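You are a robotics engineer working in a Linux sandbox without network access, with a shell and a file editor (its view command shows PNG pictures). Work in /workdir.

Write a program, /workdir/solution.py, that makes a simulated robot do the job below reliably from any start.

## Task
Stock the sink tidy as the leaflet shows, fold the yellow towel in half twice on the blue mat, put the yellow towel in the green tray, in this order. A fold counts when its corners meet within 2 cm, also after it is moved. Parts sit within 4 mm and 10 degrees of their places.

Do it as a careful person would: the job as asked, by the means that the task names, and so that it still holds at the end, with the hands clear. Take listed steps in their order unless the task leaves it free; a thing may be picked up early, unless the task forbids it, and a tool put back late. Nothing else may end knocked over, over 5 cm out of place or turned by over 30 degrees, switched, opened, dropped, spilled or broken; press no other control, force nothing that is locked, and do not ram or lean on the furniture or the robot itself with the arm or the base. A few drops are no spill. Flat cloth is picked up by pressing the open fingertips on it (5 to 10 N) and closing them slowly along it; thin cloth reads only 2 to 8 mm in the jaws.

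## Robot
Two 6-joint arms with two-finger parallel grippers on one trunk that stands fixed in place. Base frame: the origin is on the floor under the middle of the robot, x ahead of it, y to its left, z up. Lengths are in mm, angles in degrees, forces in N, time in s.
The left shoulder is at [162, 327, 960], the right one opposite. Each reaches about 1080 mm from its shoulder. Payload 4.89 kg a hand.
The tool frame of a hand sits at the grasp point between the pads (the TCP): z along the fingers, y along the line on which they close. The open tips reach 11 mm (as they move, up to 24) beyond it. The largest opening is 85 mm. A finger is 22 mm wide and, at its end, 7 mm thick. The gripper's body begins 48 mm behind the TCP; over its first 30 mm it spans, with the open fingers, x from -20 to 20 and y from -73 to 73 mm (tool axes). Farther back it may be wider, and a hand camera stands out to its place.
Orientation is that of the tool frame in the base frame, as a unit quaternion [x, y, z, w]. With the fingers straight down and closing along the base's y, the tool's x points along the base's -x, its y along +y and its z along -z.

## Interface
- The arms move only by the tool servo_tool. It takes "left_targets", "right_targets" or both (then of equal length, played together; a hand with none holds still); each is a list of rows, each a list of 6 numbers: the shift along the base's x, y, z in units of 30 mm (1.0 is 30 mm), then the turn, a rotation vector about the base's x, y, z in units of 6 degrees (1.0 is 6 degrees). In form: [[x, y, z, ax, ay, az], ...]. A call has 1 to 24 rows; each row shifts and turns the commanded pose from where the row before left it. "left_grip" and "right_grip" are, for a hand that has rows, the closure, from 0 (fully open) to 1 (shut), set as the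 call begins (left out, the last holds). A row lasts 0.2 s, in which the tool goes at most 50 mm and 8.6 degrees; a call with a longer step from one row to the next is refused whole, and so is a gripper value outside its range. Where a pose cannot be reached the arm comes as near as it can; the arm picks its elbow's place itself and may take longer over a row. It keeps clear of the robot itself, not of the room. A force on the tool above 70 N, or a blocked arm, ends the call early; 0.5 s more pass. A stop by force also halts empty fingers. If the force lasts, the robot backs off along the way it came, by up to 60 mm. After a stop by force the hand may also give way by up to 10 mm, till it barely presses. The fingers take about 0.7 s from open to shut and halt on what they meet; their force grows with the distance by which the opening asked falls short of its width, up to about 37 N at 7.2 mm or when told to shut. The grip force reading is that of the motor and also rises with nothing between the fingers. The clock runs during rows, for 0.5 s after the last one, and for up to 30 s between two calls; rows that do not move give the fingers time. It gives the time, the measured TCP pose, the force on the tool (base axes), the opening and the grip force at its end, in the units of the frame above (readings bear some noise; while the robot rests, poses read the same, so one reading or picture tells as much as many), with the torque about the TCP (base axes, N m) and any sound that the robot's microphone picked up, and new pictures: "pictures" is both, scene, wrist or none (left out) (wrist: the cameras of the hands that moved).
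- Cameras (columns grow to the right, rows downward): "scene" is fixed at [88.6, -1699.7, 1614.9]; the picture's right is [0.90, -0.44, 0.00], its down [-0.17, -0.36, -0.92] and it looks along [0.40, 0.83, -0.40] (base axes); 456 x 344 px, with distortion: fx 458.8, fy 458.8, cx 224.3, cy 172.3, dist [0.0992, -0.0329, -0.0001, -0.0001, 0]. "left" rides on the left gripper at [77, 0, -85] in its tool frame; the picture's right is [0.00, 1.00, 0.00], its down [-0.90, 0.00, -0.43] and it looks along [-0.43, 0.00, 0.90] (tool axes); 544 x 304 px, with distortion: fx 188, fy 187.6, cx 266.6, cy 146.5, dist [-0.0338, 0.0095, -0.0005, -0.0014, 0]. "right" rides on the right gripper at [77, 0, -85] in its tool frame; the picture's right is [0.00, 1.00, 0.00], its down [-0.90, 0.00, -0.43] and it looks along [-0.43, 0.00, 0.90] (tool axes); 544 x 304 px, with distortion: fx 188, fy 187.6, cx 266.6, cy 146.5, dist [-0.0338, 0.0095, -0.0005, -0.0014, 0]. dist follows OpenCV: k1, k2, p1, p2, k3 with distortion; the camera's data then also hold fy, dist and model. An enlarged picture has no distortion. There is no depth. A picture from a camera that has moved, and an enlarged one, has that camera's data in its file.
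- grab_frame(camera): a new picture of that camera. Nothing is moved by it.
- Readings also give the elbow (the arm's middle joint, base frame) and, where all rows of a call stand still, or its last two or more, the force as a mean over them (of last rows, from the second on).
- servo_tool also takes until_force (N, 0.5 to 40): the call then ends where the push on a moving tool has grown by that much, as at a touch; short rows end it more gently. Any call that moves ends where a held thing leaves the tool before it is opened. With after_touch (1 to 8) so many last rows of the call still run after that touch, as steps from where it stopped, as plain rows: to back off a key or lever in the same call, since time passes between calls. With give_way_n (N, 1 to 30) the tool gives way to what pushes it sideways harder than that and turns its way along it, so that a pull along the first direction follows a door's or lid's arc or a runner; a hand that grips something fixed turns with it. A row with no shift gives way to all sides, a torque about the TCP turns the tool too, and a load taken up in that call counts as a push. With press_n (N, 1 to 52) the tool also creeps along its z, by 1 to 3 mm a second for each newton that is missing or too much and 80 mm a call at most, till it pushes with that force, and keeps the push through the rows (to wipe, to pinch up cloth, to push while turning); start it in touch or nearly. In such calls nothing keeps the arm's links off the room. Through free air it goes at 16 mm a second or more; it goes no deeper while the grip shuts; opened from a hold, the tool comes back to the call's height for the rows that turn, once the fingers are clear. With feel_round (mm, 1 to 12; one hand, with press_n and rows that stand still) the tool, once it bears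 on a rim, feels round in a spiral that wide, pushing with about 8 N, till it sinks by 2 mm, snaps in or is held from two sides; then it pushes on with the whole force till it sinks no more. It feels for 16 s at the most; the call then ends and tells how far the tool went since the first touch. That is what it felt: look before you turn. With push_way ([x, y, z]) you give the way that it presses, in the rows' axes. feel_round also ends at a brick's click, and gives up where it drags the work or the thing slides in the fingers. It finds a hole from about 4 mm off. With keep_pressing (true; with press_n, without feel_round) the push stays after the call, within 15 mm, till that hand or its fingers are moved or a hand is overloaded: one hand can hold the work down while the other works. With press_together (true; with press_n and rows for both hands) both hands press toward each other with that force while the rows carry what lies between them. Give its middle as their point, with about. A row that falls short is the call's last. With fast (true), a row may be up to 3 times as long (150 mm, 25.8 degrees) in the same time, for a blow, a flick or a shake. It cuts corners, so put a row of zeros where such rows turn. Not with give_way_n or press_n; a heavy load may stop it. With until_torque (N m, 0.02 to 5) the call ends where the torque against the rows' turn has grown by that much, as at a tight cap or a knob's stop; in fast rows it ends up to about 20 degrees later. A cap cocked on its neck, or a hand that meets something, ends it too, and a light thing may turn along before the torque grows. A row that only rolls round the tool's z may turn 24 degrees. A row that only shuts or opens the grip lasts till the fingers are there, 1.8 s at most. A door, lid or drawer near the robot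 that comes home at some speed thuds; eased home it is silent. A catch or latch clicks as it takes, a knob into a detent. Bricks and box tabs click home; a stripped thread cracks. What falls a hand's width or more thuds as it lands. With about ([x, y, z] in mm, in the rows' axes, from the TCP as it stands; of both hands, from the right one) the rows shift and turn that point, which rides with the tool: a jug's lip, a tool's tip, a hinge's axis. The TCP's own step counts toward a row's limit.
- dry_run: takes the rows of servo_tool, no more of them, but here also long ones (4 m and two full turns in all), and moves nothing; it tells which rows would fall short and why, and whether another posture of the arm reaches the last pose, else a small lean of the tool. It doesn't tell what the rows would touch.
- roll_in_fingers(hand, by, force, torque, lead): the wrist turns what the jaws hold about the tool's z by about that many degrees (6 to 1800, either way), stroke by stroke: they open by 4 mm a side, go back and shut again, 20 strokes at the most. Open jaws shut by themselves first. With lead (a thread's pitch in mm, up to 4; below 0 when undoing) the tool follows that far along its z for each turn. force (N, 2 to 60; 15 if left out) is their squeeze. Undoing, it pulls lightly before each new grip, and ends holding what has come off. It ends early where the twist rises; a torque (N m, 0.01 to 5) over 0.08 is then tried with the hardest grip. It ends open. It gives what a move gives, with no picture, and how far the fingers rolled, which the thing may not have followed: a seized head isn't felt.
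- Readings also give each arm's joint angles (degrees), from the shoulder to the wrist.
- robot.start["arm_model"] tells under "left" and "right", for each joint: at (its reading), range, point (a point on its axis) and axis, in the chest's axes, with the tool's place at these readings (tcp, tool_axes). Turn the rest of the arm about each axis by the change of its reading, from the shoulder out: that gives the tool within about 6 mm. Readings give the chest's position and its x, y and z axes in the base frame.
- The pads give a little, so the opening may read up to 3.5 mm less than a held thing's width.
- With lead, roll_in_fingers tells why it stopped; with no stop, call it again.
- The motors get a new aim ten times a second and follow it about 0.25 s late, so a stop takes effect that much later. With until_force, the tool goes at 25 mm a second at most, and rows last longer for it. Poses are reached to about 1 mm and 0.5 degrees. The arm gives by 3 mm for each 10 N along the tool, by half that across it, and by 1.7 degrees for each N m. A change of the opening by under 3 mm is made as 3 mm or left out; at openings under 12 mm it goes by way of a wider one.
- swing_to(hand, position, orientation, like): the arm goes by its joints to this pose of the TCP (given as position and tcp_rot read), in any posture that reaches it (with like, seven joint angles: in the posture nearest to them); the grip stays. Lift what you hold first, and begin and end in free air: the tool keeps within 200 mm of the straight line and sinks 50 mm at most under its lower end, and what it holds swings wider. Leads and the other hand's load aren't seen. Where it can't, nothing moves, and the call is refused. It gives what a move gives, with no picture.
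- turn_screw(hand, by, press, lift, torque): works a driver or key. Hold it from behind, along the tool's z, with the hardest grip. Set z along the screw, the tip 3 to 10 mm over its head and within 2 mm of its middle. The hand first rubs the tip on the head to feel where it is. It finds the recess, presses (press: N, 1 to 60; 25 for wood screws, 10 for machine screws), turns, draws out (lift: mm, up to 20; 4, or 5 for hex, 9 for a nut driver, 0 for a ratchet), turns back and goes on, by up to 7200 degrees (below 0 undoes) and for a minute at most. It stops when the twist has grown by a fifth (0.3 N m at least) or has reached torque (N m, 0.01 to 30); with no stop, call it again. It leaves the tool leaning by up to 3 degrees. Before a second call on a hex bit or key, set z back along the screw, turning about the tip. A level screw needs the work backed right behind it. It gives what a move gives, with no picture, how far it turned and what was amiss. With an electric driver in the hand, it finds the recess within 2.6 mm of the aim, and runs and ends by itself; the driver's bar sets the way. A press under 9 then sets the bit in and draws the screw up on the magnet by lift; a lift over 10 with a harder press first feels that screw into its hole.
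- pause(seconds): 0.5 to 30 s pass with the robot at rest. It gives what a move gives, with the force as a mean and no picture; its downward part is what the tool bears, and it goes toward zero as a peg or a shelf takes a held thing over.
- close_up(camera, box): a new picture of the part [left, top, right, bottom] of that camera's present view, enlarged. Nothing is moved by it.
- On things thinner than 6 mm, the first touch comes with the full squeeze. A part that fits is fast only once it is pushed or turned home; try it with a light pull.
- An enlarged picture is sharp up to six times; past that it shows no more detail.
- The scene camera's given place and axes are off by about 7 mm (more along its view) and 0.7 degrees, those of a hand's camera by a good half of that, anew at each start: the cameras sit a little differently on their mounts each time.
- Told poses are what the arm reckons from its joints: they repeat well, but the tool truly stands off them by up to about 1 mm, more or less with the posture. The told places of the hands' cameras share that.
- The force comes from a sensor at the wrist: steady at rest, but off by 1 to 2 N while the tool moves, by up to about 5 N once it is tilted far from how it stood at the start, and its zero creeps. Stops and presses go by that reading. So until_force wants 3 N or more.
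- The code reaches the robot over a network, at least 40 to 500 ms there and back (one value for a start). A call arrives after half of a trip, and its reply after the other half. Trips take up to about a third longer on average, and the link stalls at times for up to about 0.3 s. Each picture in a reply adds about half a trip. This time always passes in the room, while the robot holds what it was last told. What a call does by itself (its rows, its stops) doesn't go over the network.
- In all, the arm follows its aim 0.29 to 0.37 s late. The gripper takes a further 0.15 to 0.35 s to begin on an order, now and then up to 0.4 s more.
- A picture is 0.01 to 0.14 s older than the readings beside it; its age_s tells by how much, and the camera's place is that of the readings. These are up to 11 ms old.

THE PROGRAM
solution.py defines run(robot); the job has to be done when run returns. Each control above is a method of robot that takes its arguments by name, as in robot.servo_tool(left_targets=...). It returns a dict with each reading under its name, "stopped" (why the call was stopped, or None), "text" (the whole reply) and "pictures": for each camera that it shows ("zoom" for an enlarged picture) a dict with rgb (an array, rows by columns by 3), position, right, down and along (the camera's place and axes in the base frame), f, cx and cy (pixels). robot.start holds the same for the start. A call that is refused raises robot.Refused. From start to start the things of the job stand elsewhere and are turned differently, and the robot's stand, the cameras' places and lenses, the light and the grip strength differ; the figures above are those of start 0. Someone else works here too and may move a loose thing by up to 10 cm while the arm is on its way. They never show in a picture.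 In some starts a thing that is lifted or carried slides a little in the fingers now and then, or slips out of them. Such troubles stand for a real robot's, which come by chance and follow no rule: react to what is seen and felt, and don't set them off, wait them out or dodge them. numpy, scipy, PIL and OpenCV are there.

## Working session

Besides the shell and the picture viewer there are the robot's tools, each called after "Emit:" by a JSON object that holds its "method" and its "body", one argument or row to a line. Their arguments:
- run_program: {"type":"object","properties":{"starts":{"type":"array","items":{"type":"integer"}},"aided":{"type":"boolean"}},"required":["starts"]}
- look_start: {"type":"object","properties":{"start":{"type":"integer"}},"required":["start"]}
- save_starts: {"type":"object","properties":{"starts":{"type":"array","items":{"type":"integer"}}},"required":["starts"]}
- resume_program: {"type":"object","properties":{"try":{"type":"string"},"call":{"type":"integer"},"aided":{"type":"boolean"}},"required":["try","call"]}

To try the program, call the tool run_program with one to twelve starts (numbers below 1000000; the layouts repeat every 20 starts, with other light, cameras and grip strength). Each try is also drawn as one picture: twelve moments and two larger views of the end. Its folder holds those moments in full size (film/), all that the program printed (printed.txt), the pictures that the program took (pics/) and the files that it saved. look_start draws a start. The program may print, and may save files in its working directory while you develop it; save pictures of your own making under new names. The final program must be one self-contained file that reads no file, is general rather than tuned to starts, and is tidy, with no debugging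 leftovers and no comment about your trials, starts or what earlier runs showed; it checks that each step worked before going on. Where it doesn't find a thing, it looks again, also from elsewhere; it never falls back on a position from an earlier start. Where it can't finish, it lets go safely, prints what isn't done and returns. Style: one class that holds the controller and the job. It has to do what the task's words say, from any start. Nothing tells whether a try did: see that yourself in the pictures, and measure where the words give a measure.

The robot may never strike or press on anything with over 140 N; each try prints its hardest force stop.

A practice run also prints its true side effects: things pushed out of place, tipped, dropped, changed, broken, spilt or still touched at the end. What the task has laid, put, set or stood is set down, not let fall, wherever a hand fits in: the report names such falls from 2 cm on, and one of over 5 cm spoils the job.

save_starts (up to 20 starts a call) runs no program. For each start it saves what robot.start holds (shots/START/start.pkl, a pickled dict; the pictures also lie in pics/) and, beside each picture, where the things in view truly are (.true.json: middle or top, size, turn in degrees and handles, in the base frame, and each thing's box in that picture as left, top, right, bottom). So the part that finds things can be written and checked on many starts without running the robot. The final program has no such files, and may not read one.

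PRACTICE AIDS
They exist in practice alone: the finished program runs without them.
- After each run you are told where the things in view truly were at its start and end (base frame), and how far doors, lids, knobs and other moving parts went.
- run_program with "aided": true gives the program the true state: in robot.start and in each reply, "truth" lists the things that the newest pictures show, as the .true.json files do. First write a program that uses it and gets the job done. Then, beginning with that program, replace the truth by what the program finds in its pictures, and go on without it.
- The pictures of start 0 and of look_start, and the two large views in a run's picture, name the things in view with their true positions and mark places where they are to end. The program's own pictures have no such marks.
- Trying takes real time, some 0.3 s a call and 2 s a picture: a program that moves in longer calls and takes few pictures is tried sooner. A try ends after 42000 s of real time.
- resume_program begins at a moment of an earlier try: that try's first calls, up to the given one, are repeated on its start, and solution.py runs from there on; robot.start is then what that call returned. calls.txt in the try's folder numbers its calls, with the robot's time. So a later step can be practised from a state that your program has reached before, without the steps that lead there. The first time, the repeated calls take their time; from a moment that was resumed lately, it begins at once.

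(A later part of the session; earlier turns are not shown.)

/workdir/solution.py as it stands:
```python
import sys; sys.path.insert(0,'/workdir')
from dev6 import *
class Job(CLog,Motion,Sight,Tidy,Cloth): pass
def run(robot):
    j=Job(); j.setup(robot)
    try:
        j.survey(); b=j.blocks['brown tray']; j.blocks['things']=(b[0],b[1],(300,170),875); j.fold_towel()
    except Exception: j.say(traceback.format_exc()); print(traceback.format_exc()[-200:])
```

View /workdir/tmp/m.png

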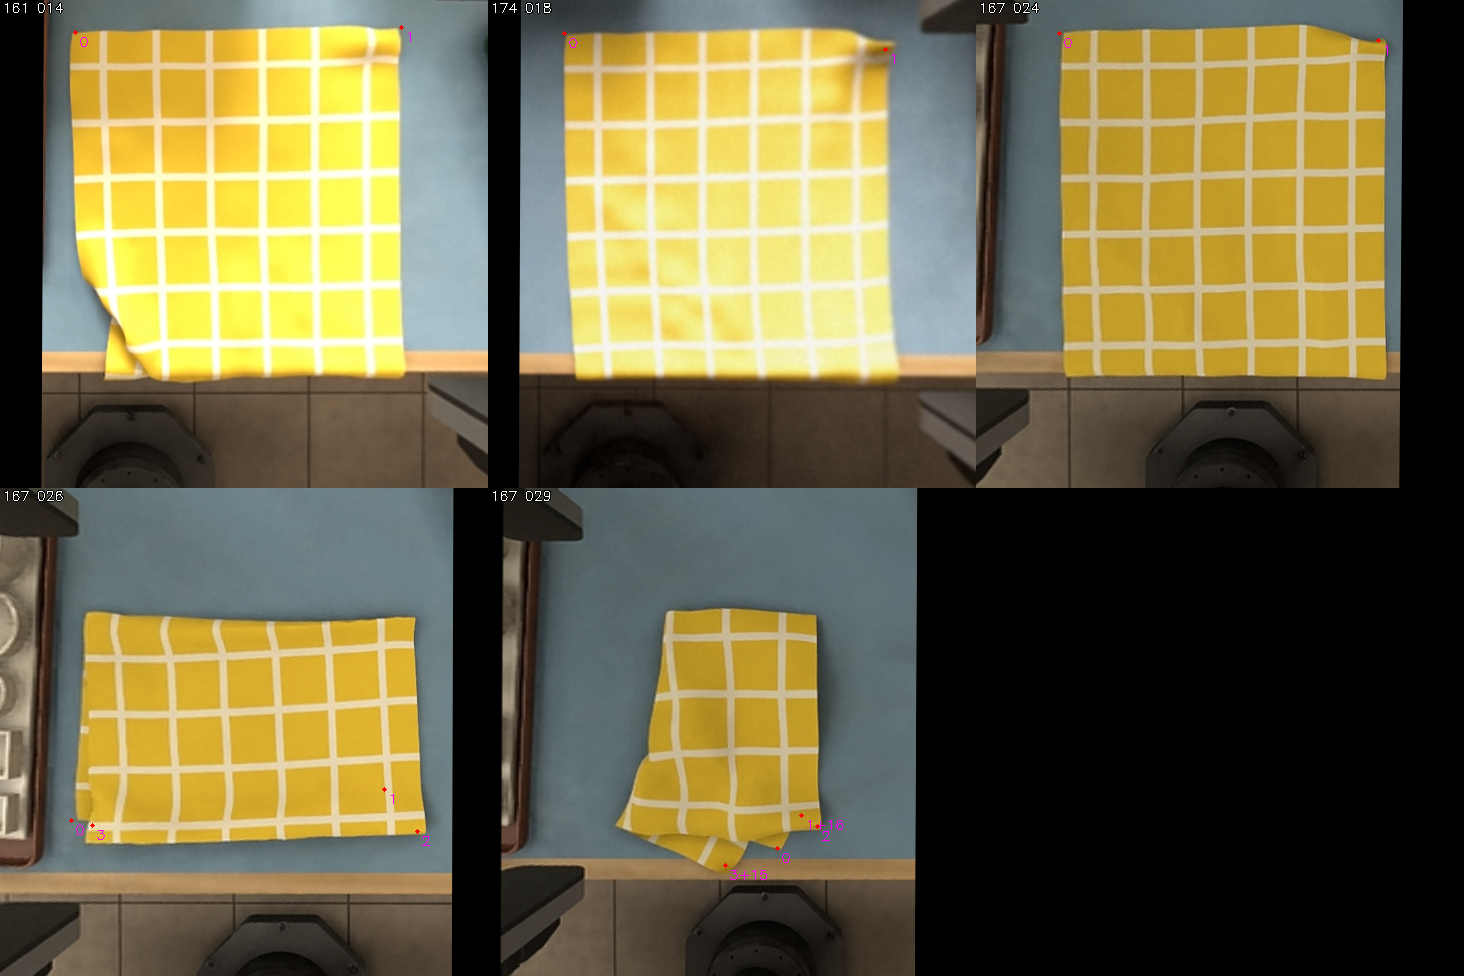

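```bash
cd /workdir; ls; wc -l src/*.py dev5.py dev6.py solution.py
```

```text
__pycache__
bench.py
dev2.py
dev3.py
dev4.py
dev5.py
dev6.py
devlib.py
mont.py
pics
runs
shots
solution.py
src
start0
tmp
  346 src/cloth.py
  221 src/motion.py
  322 src/sight.py
  177 src/tidy.py
   74 src/towel.py
   67 dev5.py
   44 dev6.py
    8 solution.py
 1259 total
```

```bash
cd /workdir; cat src/motion.py
```

```text
import numpy as np
from scipy.spatial.transform import Rotation as Rot

HANDS = ("left", "right")
SIDE = {"left": 1, "right": -1}
OTHER = {"left": "right", "right": "left"}
TABLE = 740.0
TIP = 24.0
DOWN = Rot.from_quat([0, 1, 0, 0])
STILL = [[0.0] * 6]
UP = np.array([0.0, 0.0, 1.0])


class Trouble(Exception):
    """A step did not go as planned."""


class Motion:
    # A pose is [x, y, z, yaw, lean x, lean y]: the place of the shut fingertips, the turn of the hand about
    # the vertical, and the angles by which the fingers point away from straight down.

    @staticmethod
    def heading(angle):
        return np.array([np.cos(np.radians(angle)), np.sin(np.radians(angle))])

    @staticmethod
    def bearing(v):
        return float(np.degrees(np.arctan2(v[1], v[0])))

    @staticmethod
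    def unit(v):
        return np.asarray(v, float) / np.linalg.norm(v)

    @staticmethod
    def pose(xy, z, yaw=0.0, lean=(0.0, 0.0)):
        return np.array([xy[0], xy[1], z, yaw, lean[0], lean[1]], float)

    @staticmethod
    def rotation(q):
        q = np.asarray(q)
        zero = np.zeros_like(q[..., 3])
        lean = Rot.from_rotvec(np.stack([q[..., 5], -q[..., 4], zero], -1), degrees=True)
        return lean * Rot.from_rotvec(np.stack([zero, zero, q[..., 3]], -1), degrees=True) * DOWN

    def where(self, hand):
        rot = Rot.from_quat(self.state[hand + "_tcp_rot"])
        z = rot.apply(UP)
        lean = z[:2] / max(1e-9, np.hypot(*z[:2])) * np.degrees(np.arccos(np.clip(-z[2], -1, 1)))
        yaw = (self.rotation([0, 0, 0, 0, *lean]) * DOWN.inv()).inv() * rot * DOWN.inv()
        joints = self.state[hand + "_joint angles"]
        rough = (joints[6] - joints[0]) * SIDE[hand]
        yaw = rough + (yaw.as_rotvec(degrees=True)[2] - rough + 180) % 360 - 180
        return np.r_[self.state[hand + "_position"] + TIP * z, yaw, lean]

    def arm(self, hand, poses, gap):
        """Balls (centres, radii) that cover the arm at each pose, and how far it is from full stretch."""
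        poses = np.atleast_2d(poses)
        axes = self.rotation(poses).as_matrix()
        z, side = axes[:, :, 2], SIDE[hand]
        tcp = poses[:, :3] - TIP * z
        base = np.array([60.0, 420.0 * side, 960.0])
        wrist = tcp - 242 * z
        reach = np.maximum(np.hypot(*(wrist - base)[:, :2].T), 140)
        turn = np.arctan2(*(wrist - base)[:, 1::-1].T) + side * np.arcsin(134 / reach)
        ahead = np.c_[np.cos(turn), np.sin(turn), 0 * turn]
        across = np.cross(UP, ahead)
        inward = -side * across
        link = np.cross(z, across)
        link /= np.linalg.norm(link, axis=1)[:, None]
        joint = wrist - 100 * link - 134 * inward
        span = np.linalg.norm(joint - base, axis=1)
        along = (joint - base) / span[:, None]
        short = np.clip(span, 60, 816)
        part = (425 ** 2 - 392 ** 2 + short ** 2) / (2 * short)
        elbow = base + along * part[:, None] + np.cross(along, across) * np.sqrt(np.maximum(425 ** 2 - part ** 2, 0))[:, None]
        half = gap / 2
        body = [(0, s * y, back, r) for s in (1, -1) for y, back, r in
                ((half + 5, 5, 12), (half + 9, -20, 14), (half * 0.55 + 28, -52, 21), (32, -80, 21))]
        body += [(0, 0, -85, 34), (0, 0, -120, 40), (0, 0, -160, 42), (0, 0, -200, 42), (0, 0, -242, 44),
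                 (0, 0, -265, 42), (77, 0, -95, 27), (50, 0, -115, 22)]
        body = np.array(body, float)
        balls = [tcp[:, None] + np.einsum("nij,kj->nki", axes, body[:, :3])]
        radii = list(body[:, 3])
        for start, end, count, radius in ((wrist - 120 * link, wrist - 40 * link, 3, 43),
                                          (joint - 15 * inward, joint + 90 * inward, 3, 43),
                                          (joint, elbow, 9, 44), (elbow, elbow + 140 * inward, 3, 62),
                                          (elbow + 138 * inward, base + 138 * inward, 7, 56)):
            balls.append(start[:, None] + (end - start)[:, None] * np.linspace(0, 1, count)[:, None])
            radii += [radius] * count
        twist = np.abs(poses[:, 3] - np.degrees(turn))
        return np.concatenate(balls, 1), np.array(radii), np.minimum(817 - span, 3 * (175 - twist))

    def room(self, hand, poses, gap):
        """The least distance, at each pose, of the arm from the room's things, and from the end of its reach."""
        balls, radii, slack = self.arm(hand, poses, gap)
        balls, radii = balls[:, :-10], radii[:-10]
        free = (balls[:, :, 2] - radii - TABLE)[:, [2, 3, *range(6, len(radii))]].min(1)
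        return np.minimum(free, (self.distance(balls) - radii).min(1)), slack

    def distance(self, points):
        """How far points are from the things on the table."""
        least = np.full(points.shape[:-1], 999.0)
        for centre, angle, size, top in self.blocks.values():
            c, s = self.heading(angle)
            d = points[..., :2] - centre
            out = np.stack([np.abs(d @ [c, s]) - size[0] / 2, np.abs(d @ [-s, c]) - size[1] / 2, points[..., 2] - top], -1)
            least = np.minimum(least, np.linalg.norm(np.maximum(out, 0), axis=-1) + np.minimum(out.max(-1), 0))
        return least

    def apart(self, left, right, gap):
        """The least distance between the arms for each pair of poses."""
        a, radii, _ = self.arm("left", left, gap)
        b = self.arm("right", right, gap)[0]
        square = (a * a).sum(-1)[:, :, None] + (b * b).sum(-1)[:, None] - 2 * a @ b.transpose(0, 2, 1)
        return (np.sqrt(np.maximum(square, 0)) - radii[:, None] - radii).min((1, 2))

    def servo(self, **order):
        reply = self.robot.servo_tool(**order)
        self.state.update(reply)
        return reply

    def spread(self, ways, step, turn=8.2):
        """The poses, row by row, that lead the hands through their waypoints together."""
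        rows = {hand: [self.where(hand)] for hand in ways}
        for goals in zip(*ways.values()):
            count = 1.0
            for hand, goal in zip(ways, goals):
                fine = np.linspace(rows[hand][-1], goal, 9)
                rots = self.rotation(fine)
                shifts = np.linalg.norm(np.diff(fine[:, :3] - TIP * rots.apply(UP), axis=0), axis=1)
                angles = np.degrees((rots[1:] * rots[:-1].inv()).magnitude())
                count = max(count, 8 * shifts.max() / step, 8 * angles.max() / turn)
            count = int(np.ceil(count))
            for hand, goal in zip(ways, goals):
                rows[hand] += list(np.linspace(rows[hand][-1], goal, count + 1)[1:])
        return {hand: np.array(poses) for hand, poses in rows.items()}

    def move(self, ways, step=46, gap=None, rest=0, **options):
        """Leads each hand through its waypoints. Returns why the move was stopped, or None."""
        rows = {}
        for hand, poses in self.spread(ways, step).items():
            rots = self.rotation(poses)
            shifts = np.diff(poses[:, :3] - TIP * rots.apply(UP), axis=0) / 30
            turns = (rots[1:] * rots[:-1].inv()).as_rotvec(degrees=True) / 6
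            rows[hand] = np.c_[shifts, turns].tolist() + STILL * rest
        total = len(rows[hand])
        size = int(np.ceil(total / np.ceil(total / 24)))
        for first in range(0, total, size):
            order = {hand + "_targets": rows[hand][first:first + size] for hand in ways}
            if gap is not None:
                order.update({hand + "_grip": max(0.0, 1 - gap / 85) for hand in ways})
            stopped = self.servo(**order, **options)["stopped"]
            if stopped:
                return stopped
        if max(np.linalg.norm((self.where(hand) - ways[hand][-1])[:3]) for hand in ways) > 15:
            return "fell short"
        return None

    def options(self, hand, q, way=None, gap=0.0, flip=False):
        """The best poses, with their costs, that lean a pose along `way` or turn it by half turns till it is in
        reach and clear."""
        outward = self.unit(q[:2] - [60, 420 * SIDE[hand]])
        way = outward if way is None else way
        lean, turn = (a.ravel() for a in np.meshgrid(np.arange(-36.0, 64, 4), np.arange(-360, 361, 180) if flip else 0))
        poses = q + np.c_[np.zeros((len(lean), 3)), turn, np.outer(lean, way)]
        free, slack = self.room(hand, poses, gap)
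        cost = np.abs(lean) + 4 * np.maximum(0, 22 - slack) + 4 * np.maximum(0, 14 - free)
        cost += flip * (np.abs(poses[:, 3]) + np.abs(poses[:, 3] - self.where(hand)[3])) / 30
        poses[:, :2] -= np.outer(np.clip(6 - slack, 0, 40), outward)
        best = np.argsort(cost)[:12 + 12 * flip]
        return poses[best], cost[best]

    def fit(self, wishes, gap=0.0, flip=False):
        """For {hand: (pose, way to lean)}: the best poses that also keep the arms apart."""
        (left, first), (right, second) = (self.options(hand, *wishes[hand], gap, flip) if hand in wishes else
                                          (self.where(hand)[None], np.zeros(1)) for hand in HANDS)
        i, j = np.indices((len(left), len(right))).reshape(2, -1)
        k = np.argmin(first[i] + second[j] + 4 * np.maximum(0, 20 - self.apart(left[i], right[j], gap)))
        return {hand: q for hand, q in zip(HANDS, (left[i[k]], right[j[k]])) if hand in wishes}

    def follow(self, wishes, **options):
        """Moves through a list of wishes as fit takes them."""
        steps = [self.fit(wish, options.get("gap") or 0.0) for wish in wishes]
        return self.move({hand: [step[hand] for step in steps] for hand in steps[0]}, **options)

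    def travel(self, hand, goal, gap, least=0.0):
        """Takes an empty hand to a pose: over the things on the table, clear of the other arm and no lower than `least`."""
        now, other = self.where(hand), self.where(OTHER[hand])
        home = self.unit([60, 420 * SIDE[hand]] - (now + goal)[:2] / 2)
        bow = np.outer([0, 0.8, 1, 0.8, 0], [*home, 0, 0, 0, 0])
        plans = []
        for rise, wide in sorted(np.ndindex(10, 3), key=sum):
            z = max(least, min(now[2], goal[2])) + 35 * rise
            for ends in ([max(z, now[2]), max(z, goal[2])], [z, z]):
                over = np.linspace(np.r_[now[:2], ends[0], now[3:]], np.r_[goal[:2], ends[1], goal[3:]], 5) + 90 * wide * bow
                over = [q if slack > 8 else self.options(hand, q, None, gap)[0][0] for q, slack in zip(over, self.arm(hand, over, gap)[2])]
                way = np.array([now, *over, goal])
                poses = np.linspace(way[:-1], way[1:], 4, axis=1).reshape(-1, 6)
                free, slack = self.room(hand, poses[4:-4], gap)
                pair = (poses, other[None]) if hand == "left" else (other[None], poses)
                fault = max(0, 12 - free.min()) + max(0, 10 - self.apart(*pair, gap)[1:-1].min()) + max(0, 2 - slack.min())
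                plans.append((40 * fault + np.linalg.norm(np.diff(way[:, :3], axis=0), axis=1).sum(), way))
            if min(cost for cost, _ in plans) < np.abs(goal - now)[:3].sum() + 70 * (rise + wide):
                break
        way = min(plans, key=lambda plan: plan[0])[1]
        bends = np.abs(np.diff(way, 2, axis=0)).max(1) > 1e-6
        way = [q for q, before, bend in zip(way[1:], way, [*bends, True]) if bend and np.abs(q - before).max() > 1]
        self.must(self.move({hand: way or [goal]}, gap=gap, rest=1))

    @staticmethod
    def must(stopped):
        if stopped:
            raise Trouble("a move ended early: " + stopped)

    def park(self, hand):
        """Takes an empty hand out of the way."""
        self.travel(hand, self.pose((430, 470 * SIDE[hand]), 1090), self.state[hand + "_finger_gap"])

    def jaws(self, hands, gap, rows=1):
        order = {hand + "_targets": STILL * rows for hand in hands}
        self.servo(**order, **{hand + "_grip": max(0.0, 1 - gap / 85) for hand in hands})
```

```bash
cd /workdir; cat src/cloth.py
```

```text
import itertools
from sight import *

WIDTH, LENGTH = 290.0, 392.0
DEPTH = 265.0
# Ways to pinch up cloth, stage by stage: the opening, and how far the hand rolls onto its outer finger.
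PLAIN = ((40, 0), (0, 0))
CORNER = ((36, 2.5), (20, 4), (0, 8))
HEM = ((36, 5.5), (21, 8), (0, 14))
STACK = ((56, 5), (32, 8), (0, 12))


class Cloth:
    @staticmethod
    def grid(middle, half, z):
        x, y = np.meshgrid(*(np.arange(-half, half + 1.0) + value for value in middle))
        return np.dstack([x, y, 0 * x + z])

    def top_view(self, picture, middle, half, z=TABLE + 2):
        """The mat about a spot as seen from above, a pixel a millimetre: how surely each point shows the towel,
        shows the bare table, and shows one of the towel's white lines."""
        pixels = self.project(picture, self.grid(middle, half, z))
        rgb = self.sample(picture["rgb"] * self.gains[picture["hand"]], pixels) + 6
        clear = self.sample(picture["clear"], pixels) > 0.99
        warmth = (rgb[..., 0] - rgb[..., 2]) / (rgb[..., 0] + rgb[..., 2])
        yellow = (self.sample(self.tint(picture, ["yellow"]), pixels) > 0.5).astype(np.uint8)
        yellow = cv2.morphologyEx(yellow, cv2.MORPH_OPEN, np.ones((3, 3)))
        near = cv2.morphologyEx(yellow, cv2.MORPH_CLOSE, cv2.getStructuringElement(cv2.MORPH_ELLIPSE, (21, 21))) > 0
        towel = clear & ((yellow > 0) | near & (warmth > 0.02))
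        full = cv2.dilate(warmth * yellow, np.ones((13, 13)))
        stripe = np.clip(2.5 * (1 - warmth / np.maximum(full, 0.1)) - 0.5, 0, 1) * towel
        return np.dstack([towel, clear & ~towel, stripe]).astype(np.float32)

    def find_corners(self, picture, middle, half):
        """The towel's corners that lie flat and free on the table, best first, as (score, [x, y, first, second]):
        the towel lies anticlockwise from the first edge's bearing to the second's. A true corner is sharp and
        shows a plain square within two white lines."""
        layers = self.top_view(picture, middle, half)
        towel, bare, stripe = cv2.split(cv2.GaussianBlur(layers, (0, 0), 1.0))
        share = cv2.filter2D(layers[..., 0], -1, cv2.getStructuringElement(cv2.MORPH_ELLIPSE, (37, 37)) / 1030)
        run = np.arange(3.0, 32, 2)
        square = np.stack(np.meshgrid(run[1:9], run[1:9]), -1).reshape(-1, 2)

        def mean(layer, points, places):
            places = np.atleast_2d(places)
            edges = self.heading(places[:, 2:]).transpose(1, 2, 0)
            return self.sample(layer, places[:, None, :2] + np.asarray(points) @ edges).mean(1)

        def beside(off):
            return np.c_[run, off + 0 * run], np.c_[off + 0 * run, run]

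        found = []
        grid = np.stack(np.meshgrid(*[np.linspace(-1, 1, 5)] * 4), -1).reshape(-1, 4) * [1, 1, 2.5, 2.5]
        for contour in cv2.findContours(layers[..., 0].astype(np.uint8), cv2.RETR_EXTERNAL, cv2.CHAIN_APPROX_NONE)[0]:
            rim = contour[:, 0]
            shares = share[rim[:, 1], rim[:, 0]]
            lowest = np.min([np.roll(shares, k) for k in range(-8, 9)], 0)
            for k in np.flatnonzero((shares == lowest) & (shares < 0.4) & (len(rim) > 150)):
                inward = self.bearing(rim[(k + 20) % len(rim)] + rim[k - 20] - 2.0 * rim[k])
                place = np.r_[rim[k], inward - 43, inward + 43]
                for span in (5, 2.5, 1.2, 0.6):
                    tries = place + span * grid
                    fits = mean(towel, np.vstack(beside(1.5)), tries) + mean(bare, np.vstack(beside(-1.5)), tries) - 1
                    fits -= np.maximum(np.abs(tries[:, 3] - tries[:, 2] - 86) - 6, 0) / 80
                    place = tries[np.argmax(fits)]
                lines = np.max([[mean(stripe, line, place)[0] for line in beside(off)] for off in range(24, 37)], 0)
                faults = 3 * mean(stripe, square, place) + 1.5 - mean(bare, np.vstack(beside(-8)), place)
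                faults -= mean(towel, [(2, 2), (1.5, 4), (4, 1.5)], place) / 2
                found.append((fits.max() + lines.mean() / 2 + lines.min() / 2 - faults[0], place + [*(middle - half), 0, 0]))
        found.sort(key=lambda corner: -corner[0])
        return [(score, place) for k, (score, place) in enumerate(found)
                if all(np.linalg.norm((place - better)[:2]) > 10 for _, better in found[:k])]

    def look_down(self, hand, middle, reach):
        return self.look(hand, self.ring(TABLE, reach) + [*middle, 0])

    def find_outline(self, hand, middle, height, z=TABLE + 2):
        """The points of the towel's outline, as seen from above a spot."""
        self.park(OTHER[hand])
        self.view(hand, middle, height, self.near_turn(self.bearing(self.aside), 0, 180))
        towel = self.top_view(self.look_down(hand, middle, 0.9 * height), middle, height, z)[..., 0]
        contours = cv2.findContours(towel.astype(np.uint8), cv2.RETR_EXTERNAL, cv2.CHAIN_APPROX_NONE)[0]
        if not contours:
            raise Trouble("the towel is not where it was laid")
        return max(contours, key=cv2.contourArea)[:, 0] + middle - height

    def find_tray(self, hand):
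        """Sights the green tray from above."""
        middle = self.blocks["green tray"][0]
        self.view(hand, middle, 280, self.near_turn(self.bearing(self.aside), 0, 180))
        picture = self.look(hand)
        filled = self.tint(picture, ["green", "moss"])
        green = np.min([self.sample(filled, self.project(picture, self.grid(middle, 300, TABLE + z))) for z in (10, 28)], 0)
        box = self.patch(green > 0.5, self.grid(middle, 300, 0), 20000)
        if box is None:
            raise Trouble("the green tray was not found")
        self.blocks["green tray"] = (*box, TABLE + 28)

    @staticmethod
    def near_turn(angle, near, period=360):
        return near + (angle - near + period / 2) % period - period / 2

    def spot(self, depth, across=0.0):
        """A point of the mat: so far behind its front edge, and so far to the left of the free lane's middle."""
        return self.origin + depth * self.back + (self.lane + across) * self.aside

    def find_lane(self):
        """Chooses the strip of the mat to work on: clear of the trays, and near both arms."""
        self.lane, lanes = 0.0, np.arange(-330, 331, 5.0)
        strip = np.array([[*self.spot(depth, across), 0] for depth in range(0, 301, 25) for across in np.linspace(-145, 145, 7)])
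        strips = strip + lanes[:, None, None] * np.r_[self.aside, 0]
        away = np.linalg.norm(strips.mean(1)[:, :2] - (600, -80), axis=1)
        self.lane = lanes[np.argmin(away / 5 - np.minimum(self.distance(strips).min(1), 30))]

    def over(self, depth, across, height, yaw, lean=(0.0, 0.0)):
        return self.pose(self.spot(depth, across), TABLE + height, yaw, lean), None

    def pinch_poses(self, grips, stages, flip):
        opening, roll = stages[0]
        wishes = {hand: (self.pose(point + inward * opening / 2, TABLE + 1, yaw, inward * roll), self.heading(yaw))
                  for hand, (point, inward, yaw) in grips.items()}
        poses = self.fit(wishes, opening, flip)
        for hand, q in poses.items():
            pitch = q[4:] @ wishes[hand][1]
            q[:3] += np.r_[wishes[hand][1] * np.clip(pitch / 1.5, -8, 8), 11 * abs(np.sin(np.radians(pitch)))]
        return poses

    def pinch(self, grips, stages, flip=True):
        """Pinches up cloth for {hand: (where the outer finger sets down, the way to the inner one, yaw)}. At an edge
        the outer finger pushes the layers up against the inner one. Returns whether each hand holds cloth."""
        poses = self.pinch_poses(grips, stages, flip)
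        opening, roll = stages[0]
        for hand in sorted(poses, key=lambda hand: np.linalg.norm((self.where(hand) - poses[hand])[:2])):
            self.travel(hand, poses[hand] + [0, 0, 50, 0, 0, 0], opening, TABLE + 80)
        free = {hand: self.state[hand + "_ft_force"][2] for hand in grips}
        self.must(self.move({hand: [q + [0, 0, 16, 0, 0, 0], q + [0, 0, 8, 0, 0, 0], q] for hand, q in poses.items()}, step=18))
        for _ in range(3):
            self.servo(press_n=6, **{hand + "_targets": STILL * 3 for hand in grips})
            if all(self.state[hand + "_ft_force"][2] - free[hand] > 3.3 for hand in grips):
                break
        for gap, lean in stages[1:]:
            count = max(2, int((opening - gap) / 4)) if lean else 2
            shift = (opening - gap) / 2 * (gap > 0) - TIP * np.radians(lean - roll)
            order = {}
            for hand, (_, (x, y), _) in grips.items():
                row = np.r_[np.array([x, y, 0]) * shift / 30, np.array([y, -x, 0]) * (lean - roll) / 6] / count
                order.update({hand + "_targets": [row.tolist()] * count, hand + "_grip": 1 - gap / 85})
            self.servo(press_n=6, **order)
            opening, roll = gap, lean
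        self.move({hand: [self.where(hand) + [0, 0, 4, 0, 0, 0]] for hand in grips}, gap=0, rest=2)
        return self.holds(grips)

    def holds(self, hands):
        return all(self.state[hand + "_finger_gap"] > 0.6 for hand in hands)

    def let_go(self, hands, opening=26, way=(0, 0)):
        self.jaws(hands, opening, rows=2)
        now = {hand: self.where(hand) for hand in hands}
        self.move({hand: [q + [*np.multiply(way, 5), 28, 0, 0, 0], self.options(hand, q + [*np.multiply(way, 15), 90, 0, 0, 0])[0][0]]
                   for hand, q in now.items()}, step=22)

    def take_corner(self, hand, corner, edge, least, yaw=None):
        """Pinches a corner, with the fingers closing along its edge 2 or 3. Returns whether it is held."""
        def grip():
            inward = (corner[2] + corner[3]) / 2 + (45 if edge == 3 else -45)
            point = corner[:2] + 12 * self.heading(corner[5 - edge]) - 4 * self.heading(inward)
            return {hand: (point, self.heading(inward), self.near_turn(inward + 90, yaw or 0, 180))}

        hover = self.pinch_poses(grip(), CORNER, yaw is None)[hand] + [0, 0, 90, 0, 0, 0]
        self.travel(hand, self.fit({hand: (hover, None)}, 36)[hand], 36)
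        close = [place for score, place in self.find_corners(self.look_down(hand, corner[:2], 75), corner[:2], 90)
                 if score > least and np.linalg.norm(place[:2] - corner[:2]) < 30 and abs(self.near_turn(place[2] - corner[2], 0)) < 35]
        if not close:
            return False
        corner, yaw = close[0], hover[3]
        if self.pinch(grip(), CORNER, flip=False):
            return True
        self.let_go([hand], 36)
        return False

    def take_first(self, hand, final):
        """Pinches the best corner of the lying towel, so that the edge in the jaws' line points to the mat's front
        once the hand's yaw is `final`."""
        middle = self.spot(200)
        self.park(OTHER[hand])
        self.view(hand, middle, 300, self.near_turn(self.bearing(self.aside), 0, 180))
        self.calibrate(hand)
        corners = self.find_corners(self.look_down(hand, middle, 280), middle, 290)
        for score, corner in corners[:3]:
            azimuth = self.bearing(corner[:2] - [60, 420 * SIDE[hand]]) + 8 * SIDE[hand]
            yaw = self.near_turn(final + corner[3] - self.bearing(-self.back), azimuth)
            if abs(yaw - azimuth) < 165 and self.take_corner(hand, corner, 3, score - 0.6, yaw):
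                return
        raise Trouble("no corner of the towel could be taken")

    def take_second(self, far, near, final):
        """Trails the towel from its held corner, turned differently each time, till the other corner of the long
        edge lies free. Takes that, and pulls the edge taut. Returns the span and the yaw of the second hand."""
        watch = self.near_turn(self.bearing(self.aside), 0, 180)
        aside = self.over(-90, 220, 260, watch)
        away = -20 * SIDE[far] * np.array([0.0, 1.0]) * abs(self.back[0])
        self.follow([{far: (self.where(far) + [0, 0, 80, 0, 0, 0], None)}])
        for turn in (130, 160, 100, 145, 115, 175, 85, 130, 160, 100):
            yaw = final - turn
            self.follow([{far: self.over(170, 0, 380, (yaw + self.where(far)[3]) / 2), near: aside},
                         {far: self.over(55, 0, 495, yaw), near: aside}], rest=4)
            if not self.holds([far]):
                raise Trouble("the towel slipped out of the fingers")
            self.follow([{far: self.over(depth, 0, height, yaw), near: aside} for depth, height in ((55, 440), (90, 395), (165, 320))]
                        + [{far: self.over(275, 0, 230, yaw, away), near: self.over(60, -20, 200, watch)}], step=34, rest=1)
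            for score, corner in self.find_corners(self.look_down(near, self.spot(90), 150), self.spot(90), 170)[:2]:
                slant = np.abs(self.near_turn(corner[2:] - self.bearing(self.where(far)[:2] - corner[:2]), 0))
                if score > 1 and slant.min() < 40 and self.take_corner(near, corner, 2 + slant.argmin(), 1.15):
                    second = self.near_turn(self.bearing(self.aside), self.where(near)[3], 180)
                    span = self.stretch({far: final, near: second}, far)
                    if abs(span - 335) < 25:
                        return span, second
                    self.jaws([near], 36, rows=2)
                    break
        raise Trouble("the second corner of the towel was not found")

    def stretch(self, yaws, far):
        """Lifts the edge between the hands and parts them till it is taut. Returns how far apart they are."""
        near = OTHER[far]
        self.follow([{far: (self.where(far), None), near: (self.where(near) + [0, 0, 50, 0, 0, 0], None)},
                     {far: (self.where(far), None), near: self.over(DEPTH - 260, 0, 200, yaws[near])},
                     {far: self.over(DEPTH, 0, 330, yaws[far]), near: self.over(DEPTH - 280, 0, 330, yaws[near])}], step=36, rest=2)
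        self.move({near: [self.where(near) - [*self.back * 100, 0, 0, 0, 0]]}, step=4.4, until_force=4)
        return np.linalg.norm((self.where(far) - self.where(near))[:2]) * self.holds(HANDS)

    def lay(self, ends, way, length):
        """Lays down cloth that hangs so far from the hands: they move along `way` to their poses `ends`, so that it
        trails flat behind them."""
        path = ((0, length + 55), (0, length + 25), (3, length + 8), (0.2 * length, 0.93 * length + 2),
                (0.62 * length, 0.58 * length + 3), (length + 5, 26), (length + 16, 12))
        wishes = [{hand: (q + [*way * (ahead - path[-1][0]), height, 0, 0, 0], None) for hand, q in ends.items()} for ahead, height in path]
        self.must(self.follow(wishes[:1], step=30, rest=2))
        self.must(self.follow(wishes[1:], step=12 + length / 14))
        held = self.holds(ends)
        self.let_go(ends, way=way)
        if not held:
            raise Trouble("the towel slipped out of the fingers")

    def spread_out(self):
        """Lays the towel flat with its long edges towards the back; its near end hangs over the table's edge."""
        far = "left" if self.back[1] > 0.5 else "right"
        near = OTHER[far]
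        final = self.near_turn(self.bearing(self.aside), 85 - 20 * SIDE[far], 180)
        self.take_first(far, final)
        span, second = self.take_second(far, near, final)
        self.lay({far: self.over(DEPTH, 12 - WIDTH / 2, 0, final)[0], near: self.over(DEPTH - span + 6, 12 - WIDTH / 2, 0, second)[0]},
                 -self.aside, WIDTH - 10)

    def tips(self, outline):
        """The outline's corners by their sides: {(1 for back or -1 for front, 1 for left or -1 for right): point}."""
        return {(i, j): outline[np.argmax(outline @ (i * self.back + j * self.aside))] for i in (1, -1) for j in (1, -1)}

    @staticmethod
    def nearest(outline, point):
        return outline[np.argsort(np.linalg.norm(outline - point, axis=1))[:9]].mean(0)

    @staticmethod
    def assign(first, second):
        """The hands for two points: the left one takes what lies to the left or nearer."""
        return HANDS if (first - second) @ [-1, 1] > 0 else HANDS[::-1]

    def plain_grip(self, middle, way):
        return middle - way * PLAIN[0][0] / 2, way, self.bearing(way) - 90

    def lift_and_lay(self, middle, way, length):
        """Lifts the crease that the hands hold and lays it down with its middle at a spot."""
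        now = {hand: self.where(hand) for hand in HANDS}
        shift = middle - (now["left"] + now["right"])[:2] / 2
        self.must(self.move({hand: [q + [0, 0, 70, 0, 0, 0]] for hand, q in now.items()}, step=18))
        self.must(self.follow([{hand: (q + [0, 0, length + 55, 0, 0, 0], None) for hand, q in now.items()}], step=28))
        self.lay({hand: self.pose(q[:2] + shift, TABLE, q[3], q[4:]) for hand, q in now.items()}, way, length)

    def fold_once(self):
        """Pinches up the middles of the long edges, and lays both halves down one on the other."""
        outline = self.find_outline("right", self.spot(130), 260)
        tips = self.tips(outline)
        across = self.unit(tips[1, 1] - tips[1, -1])
        along = np.array([across[1], -across[0]])
        middles = []
        for side in (1, -1):
            edge = self.nearest(outline, tips[1, side] - along * LENGTH / 2)
            middles.append(tips[1, side] + self.unit(edge - tips[1, side]) * LENGTH / 2 - side * 11 * across)
        across = self.unit(middles[0] - middles[1])
        along = np.array([across[1], -across[0]])
        if not self.pinch({hand: self.plain_grip(point, along) for hand, point in zip(self.assign(*middles), middles)}, PLAIN):
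            raise Trouble("the towel's long edges were not both gripped")
        self.lift_and_lay(self.spot(LENGTH / 2 + 20), along, LENGTH / 2 - 20)

    def plan_carry(self, sides, hands):
        """The side towards which to make the second fold, the hand that then carries the towel, the bearing of the
        folded towel's diagonal in the tray, and where the hand lets go."""
        middle, angle = self.blocks["green tray"][:2]
        plans = []
        for side, hand, turn, skew, shift in itertools.product(sides, hands, (0, 180), (0, -8, 8), (0, -12, 12)):
            diagonal = self.near_turn(angle, self.bearing(self.back), 180) + 36.5 * side + turn + skew
            poses = [self.pose(middle + self.heading(diagonal) * (ahead + shift), TABLE + z, self.near_turn(diagonal - 90, 0, 180))
                     for ahead, z in ((115, 230), (-105, 45))]
            cost = sum(self.options(hand, q)[1][0] for q in poses) + turn / 12 - 5 * side + 2 * abs(skew) + abs(shift)
            plans.append((cost, side, hand, diagonal, tuple(poses[1][:2])))
        return min(plans)[1:]

    def fold_twice(self, side):
        """Pinches up the middles of the open edge and of the crease, and lays the halves down towards a side."""
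        outline = self.find_outline("right", self.spot(140), 260)
        tips = self.tips(outline)
        hem, crease = (self.nearest(outline, (tips[i, 1] + tips[i, -1]) / 2) for i in (-1, 1))
        along = self.unit(crease - hem)
        way = side * np.array([-along[1], along[0]])
        front, rear = self.assign(hem, crease)
        self.park(rear)
        if not (self.pinch({front: (hem - 4 * along - 18 * way, along, self.bearing(along) - 90)}, HEM)
                and self.pinch({rear: self.plain_grip(crease - 11 * along, way)}, PLAIN)):
            raise Trouble("the folded towel's edges were not both gripped")
        self.lift_and_lay(self.spot(140, 50 * side), way, WIDTH / 2 - 15)

    def put_in_tray(self, side, hand):
        """Pinches the four corners together and lays the hanging towel into the green tray."""
        self.park(OTHER[hand])
        self.find_tray(hand)
        diagonal, end = self.plan_carry([side], [hand])[2:]
        outline = self.find_outline(hand, self.spot(140), 220)
        inward = self.unit(4 * self.back + 3 * side * self.aside)
        corner = outline[np.argmin(outline @ inward)]
        turn = self.near_turn(diagonal - self.bearing(inward), 0)
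        yaw = self.near_turn(self.bearing(inward) - 90, -turn / 2, 180)
        if not self.pinch({hand: (corner - 3 * inward, inward, yaw)}, STACK, flip=False):
            raise Trouble("the towel's corners were not gripped")
        start = self.where(hand)[:2]
        self.must(self.follow([{hand: (self.pose(start + inward * ahead, TABLE + z, yaw), None)}
                               for ahead, z in ((10, 55), (45, 150), (110, 275))], step=26))
        self.blocks["green tray"] = (*self.blocks["green tray"][:3], FOOT)
        self.lay({hand: self.pose(end, FOOT + 4, yaw + turn)}, -self.heading(diagonal), 205)

    def fold_towel(self):
        self.find_lane()
        self.spread_out()
        self.fold_once()
        side, hand = self.plan_carry((1, -1), HANDS)[:2]
        self.fold_twice(side)
        self.put_in_tray(side, hand)
        self.find_outline(hand, self.blocks["green tray"][0], 250, FOOT + 4)
```

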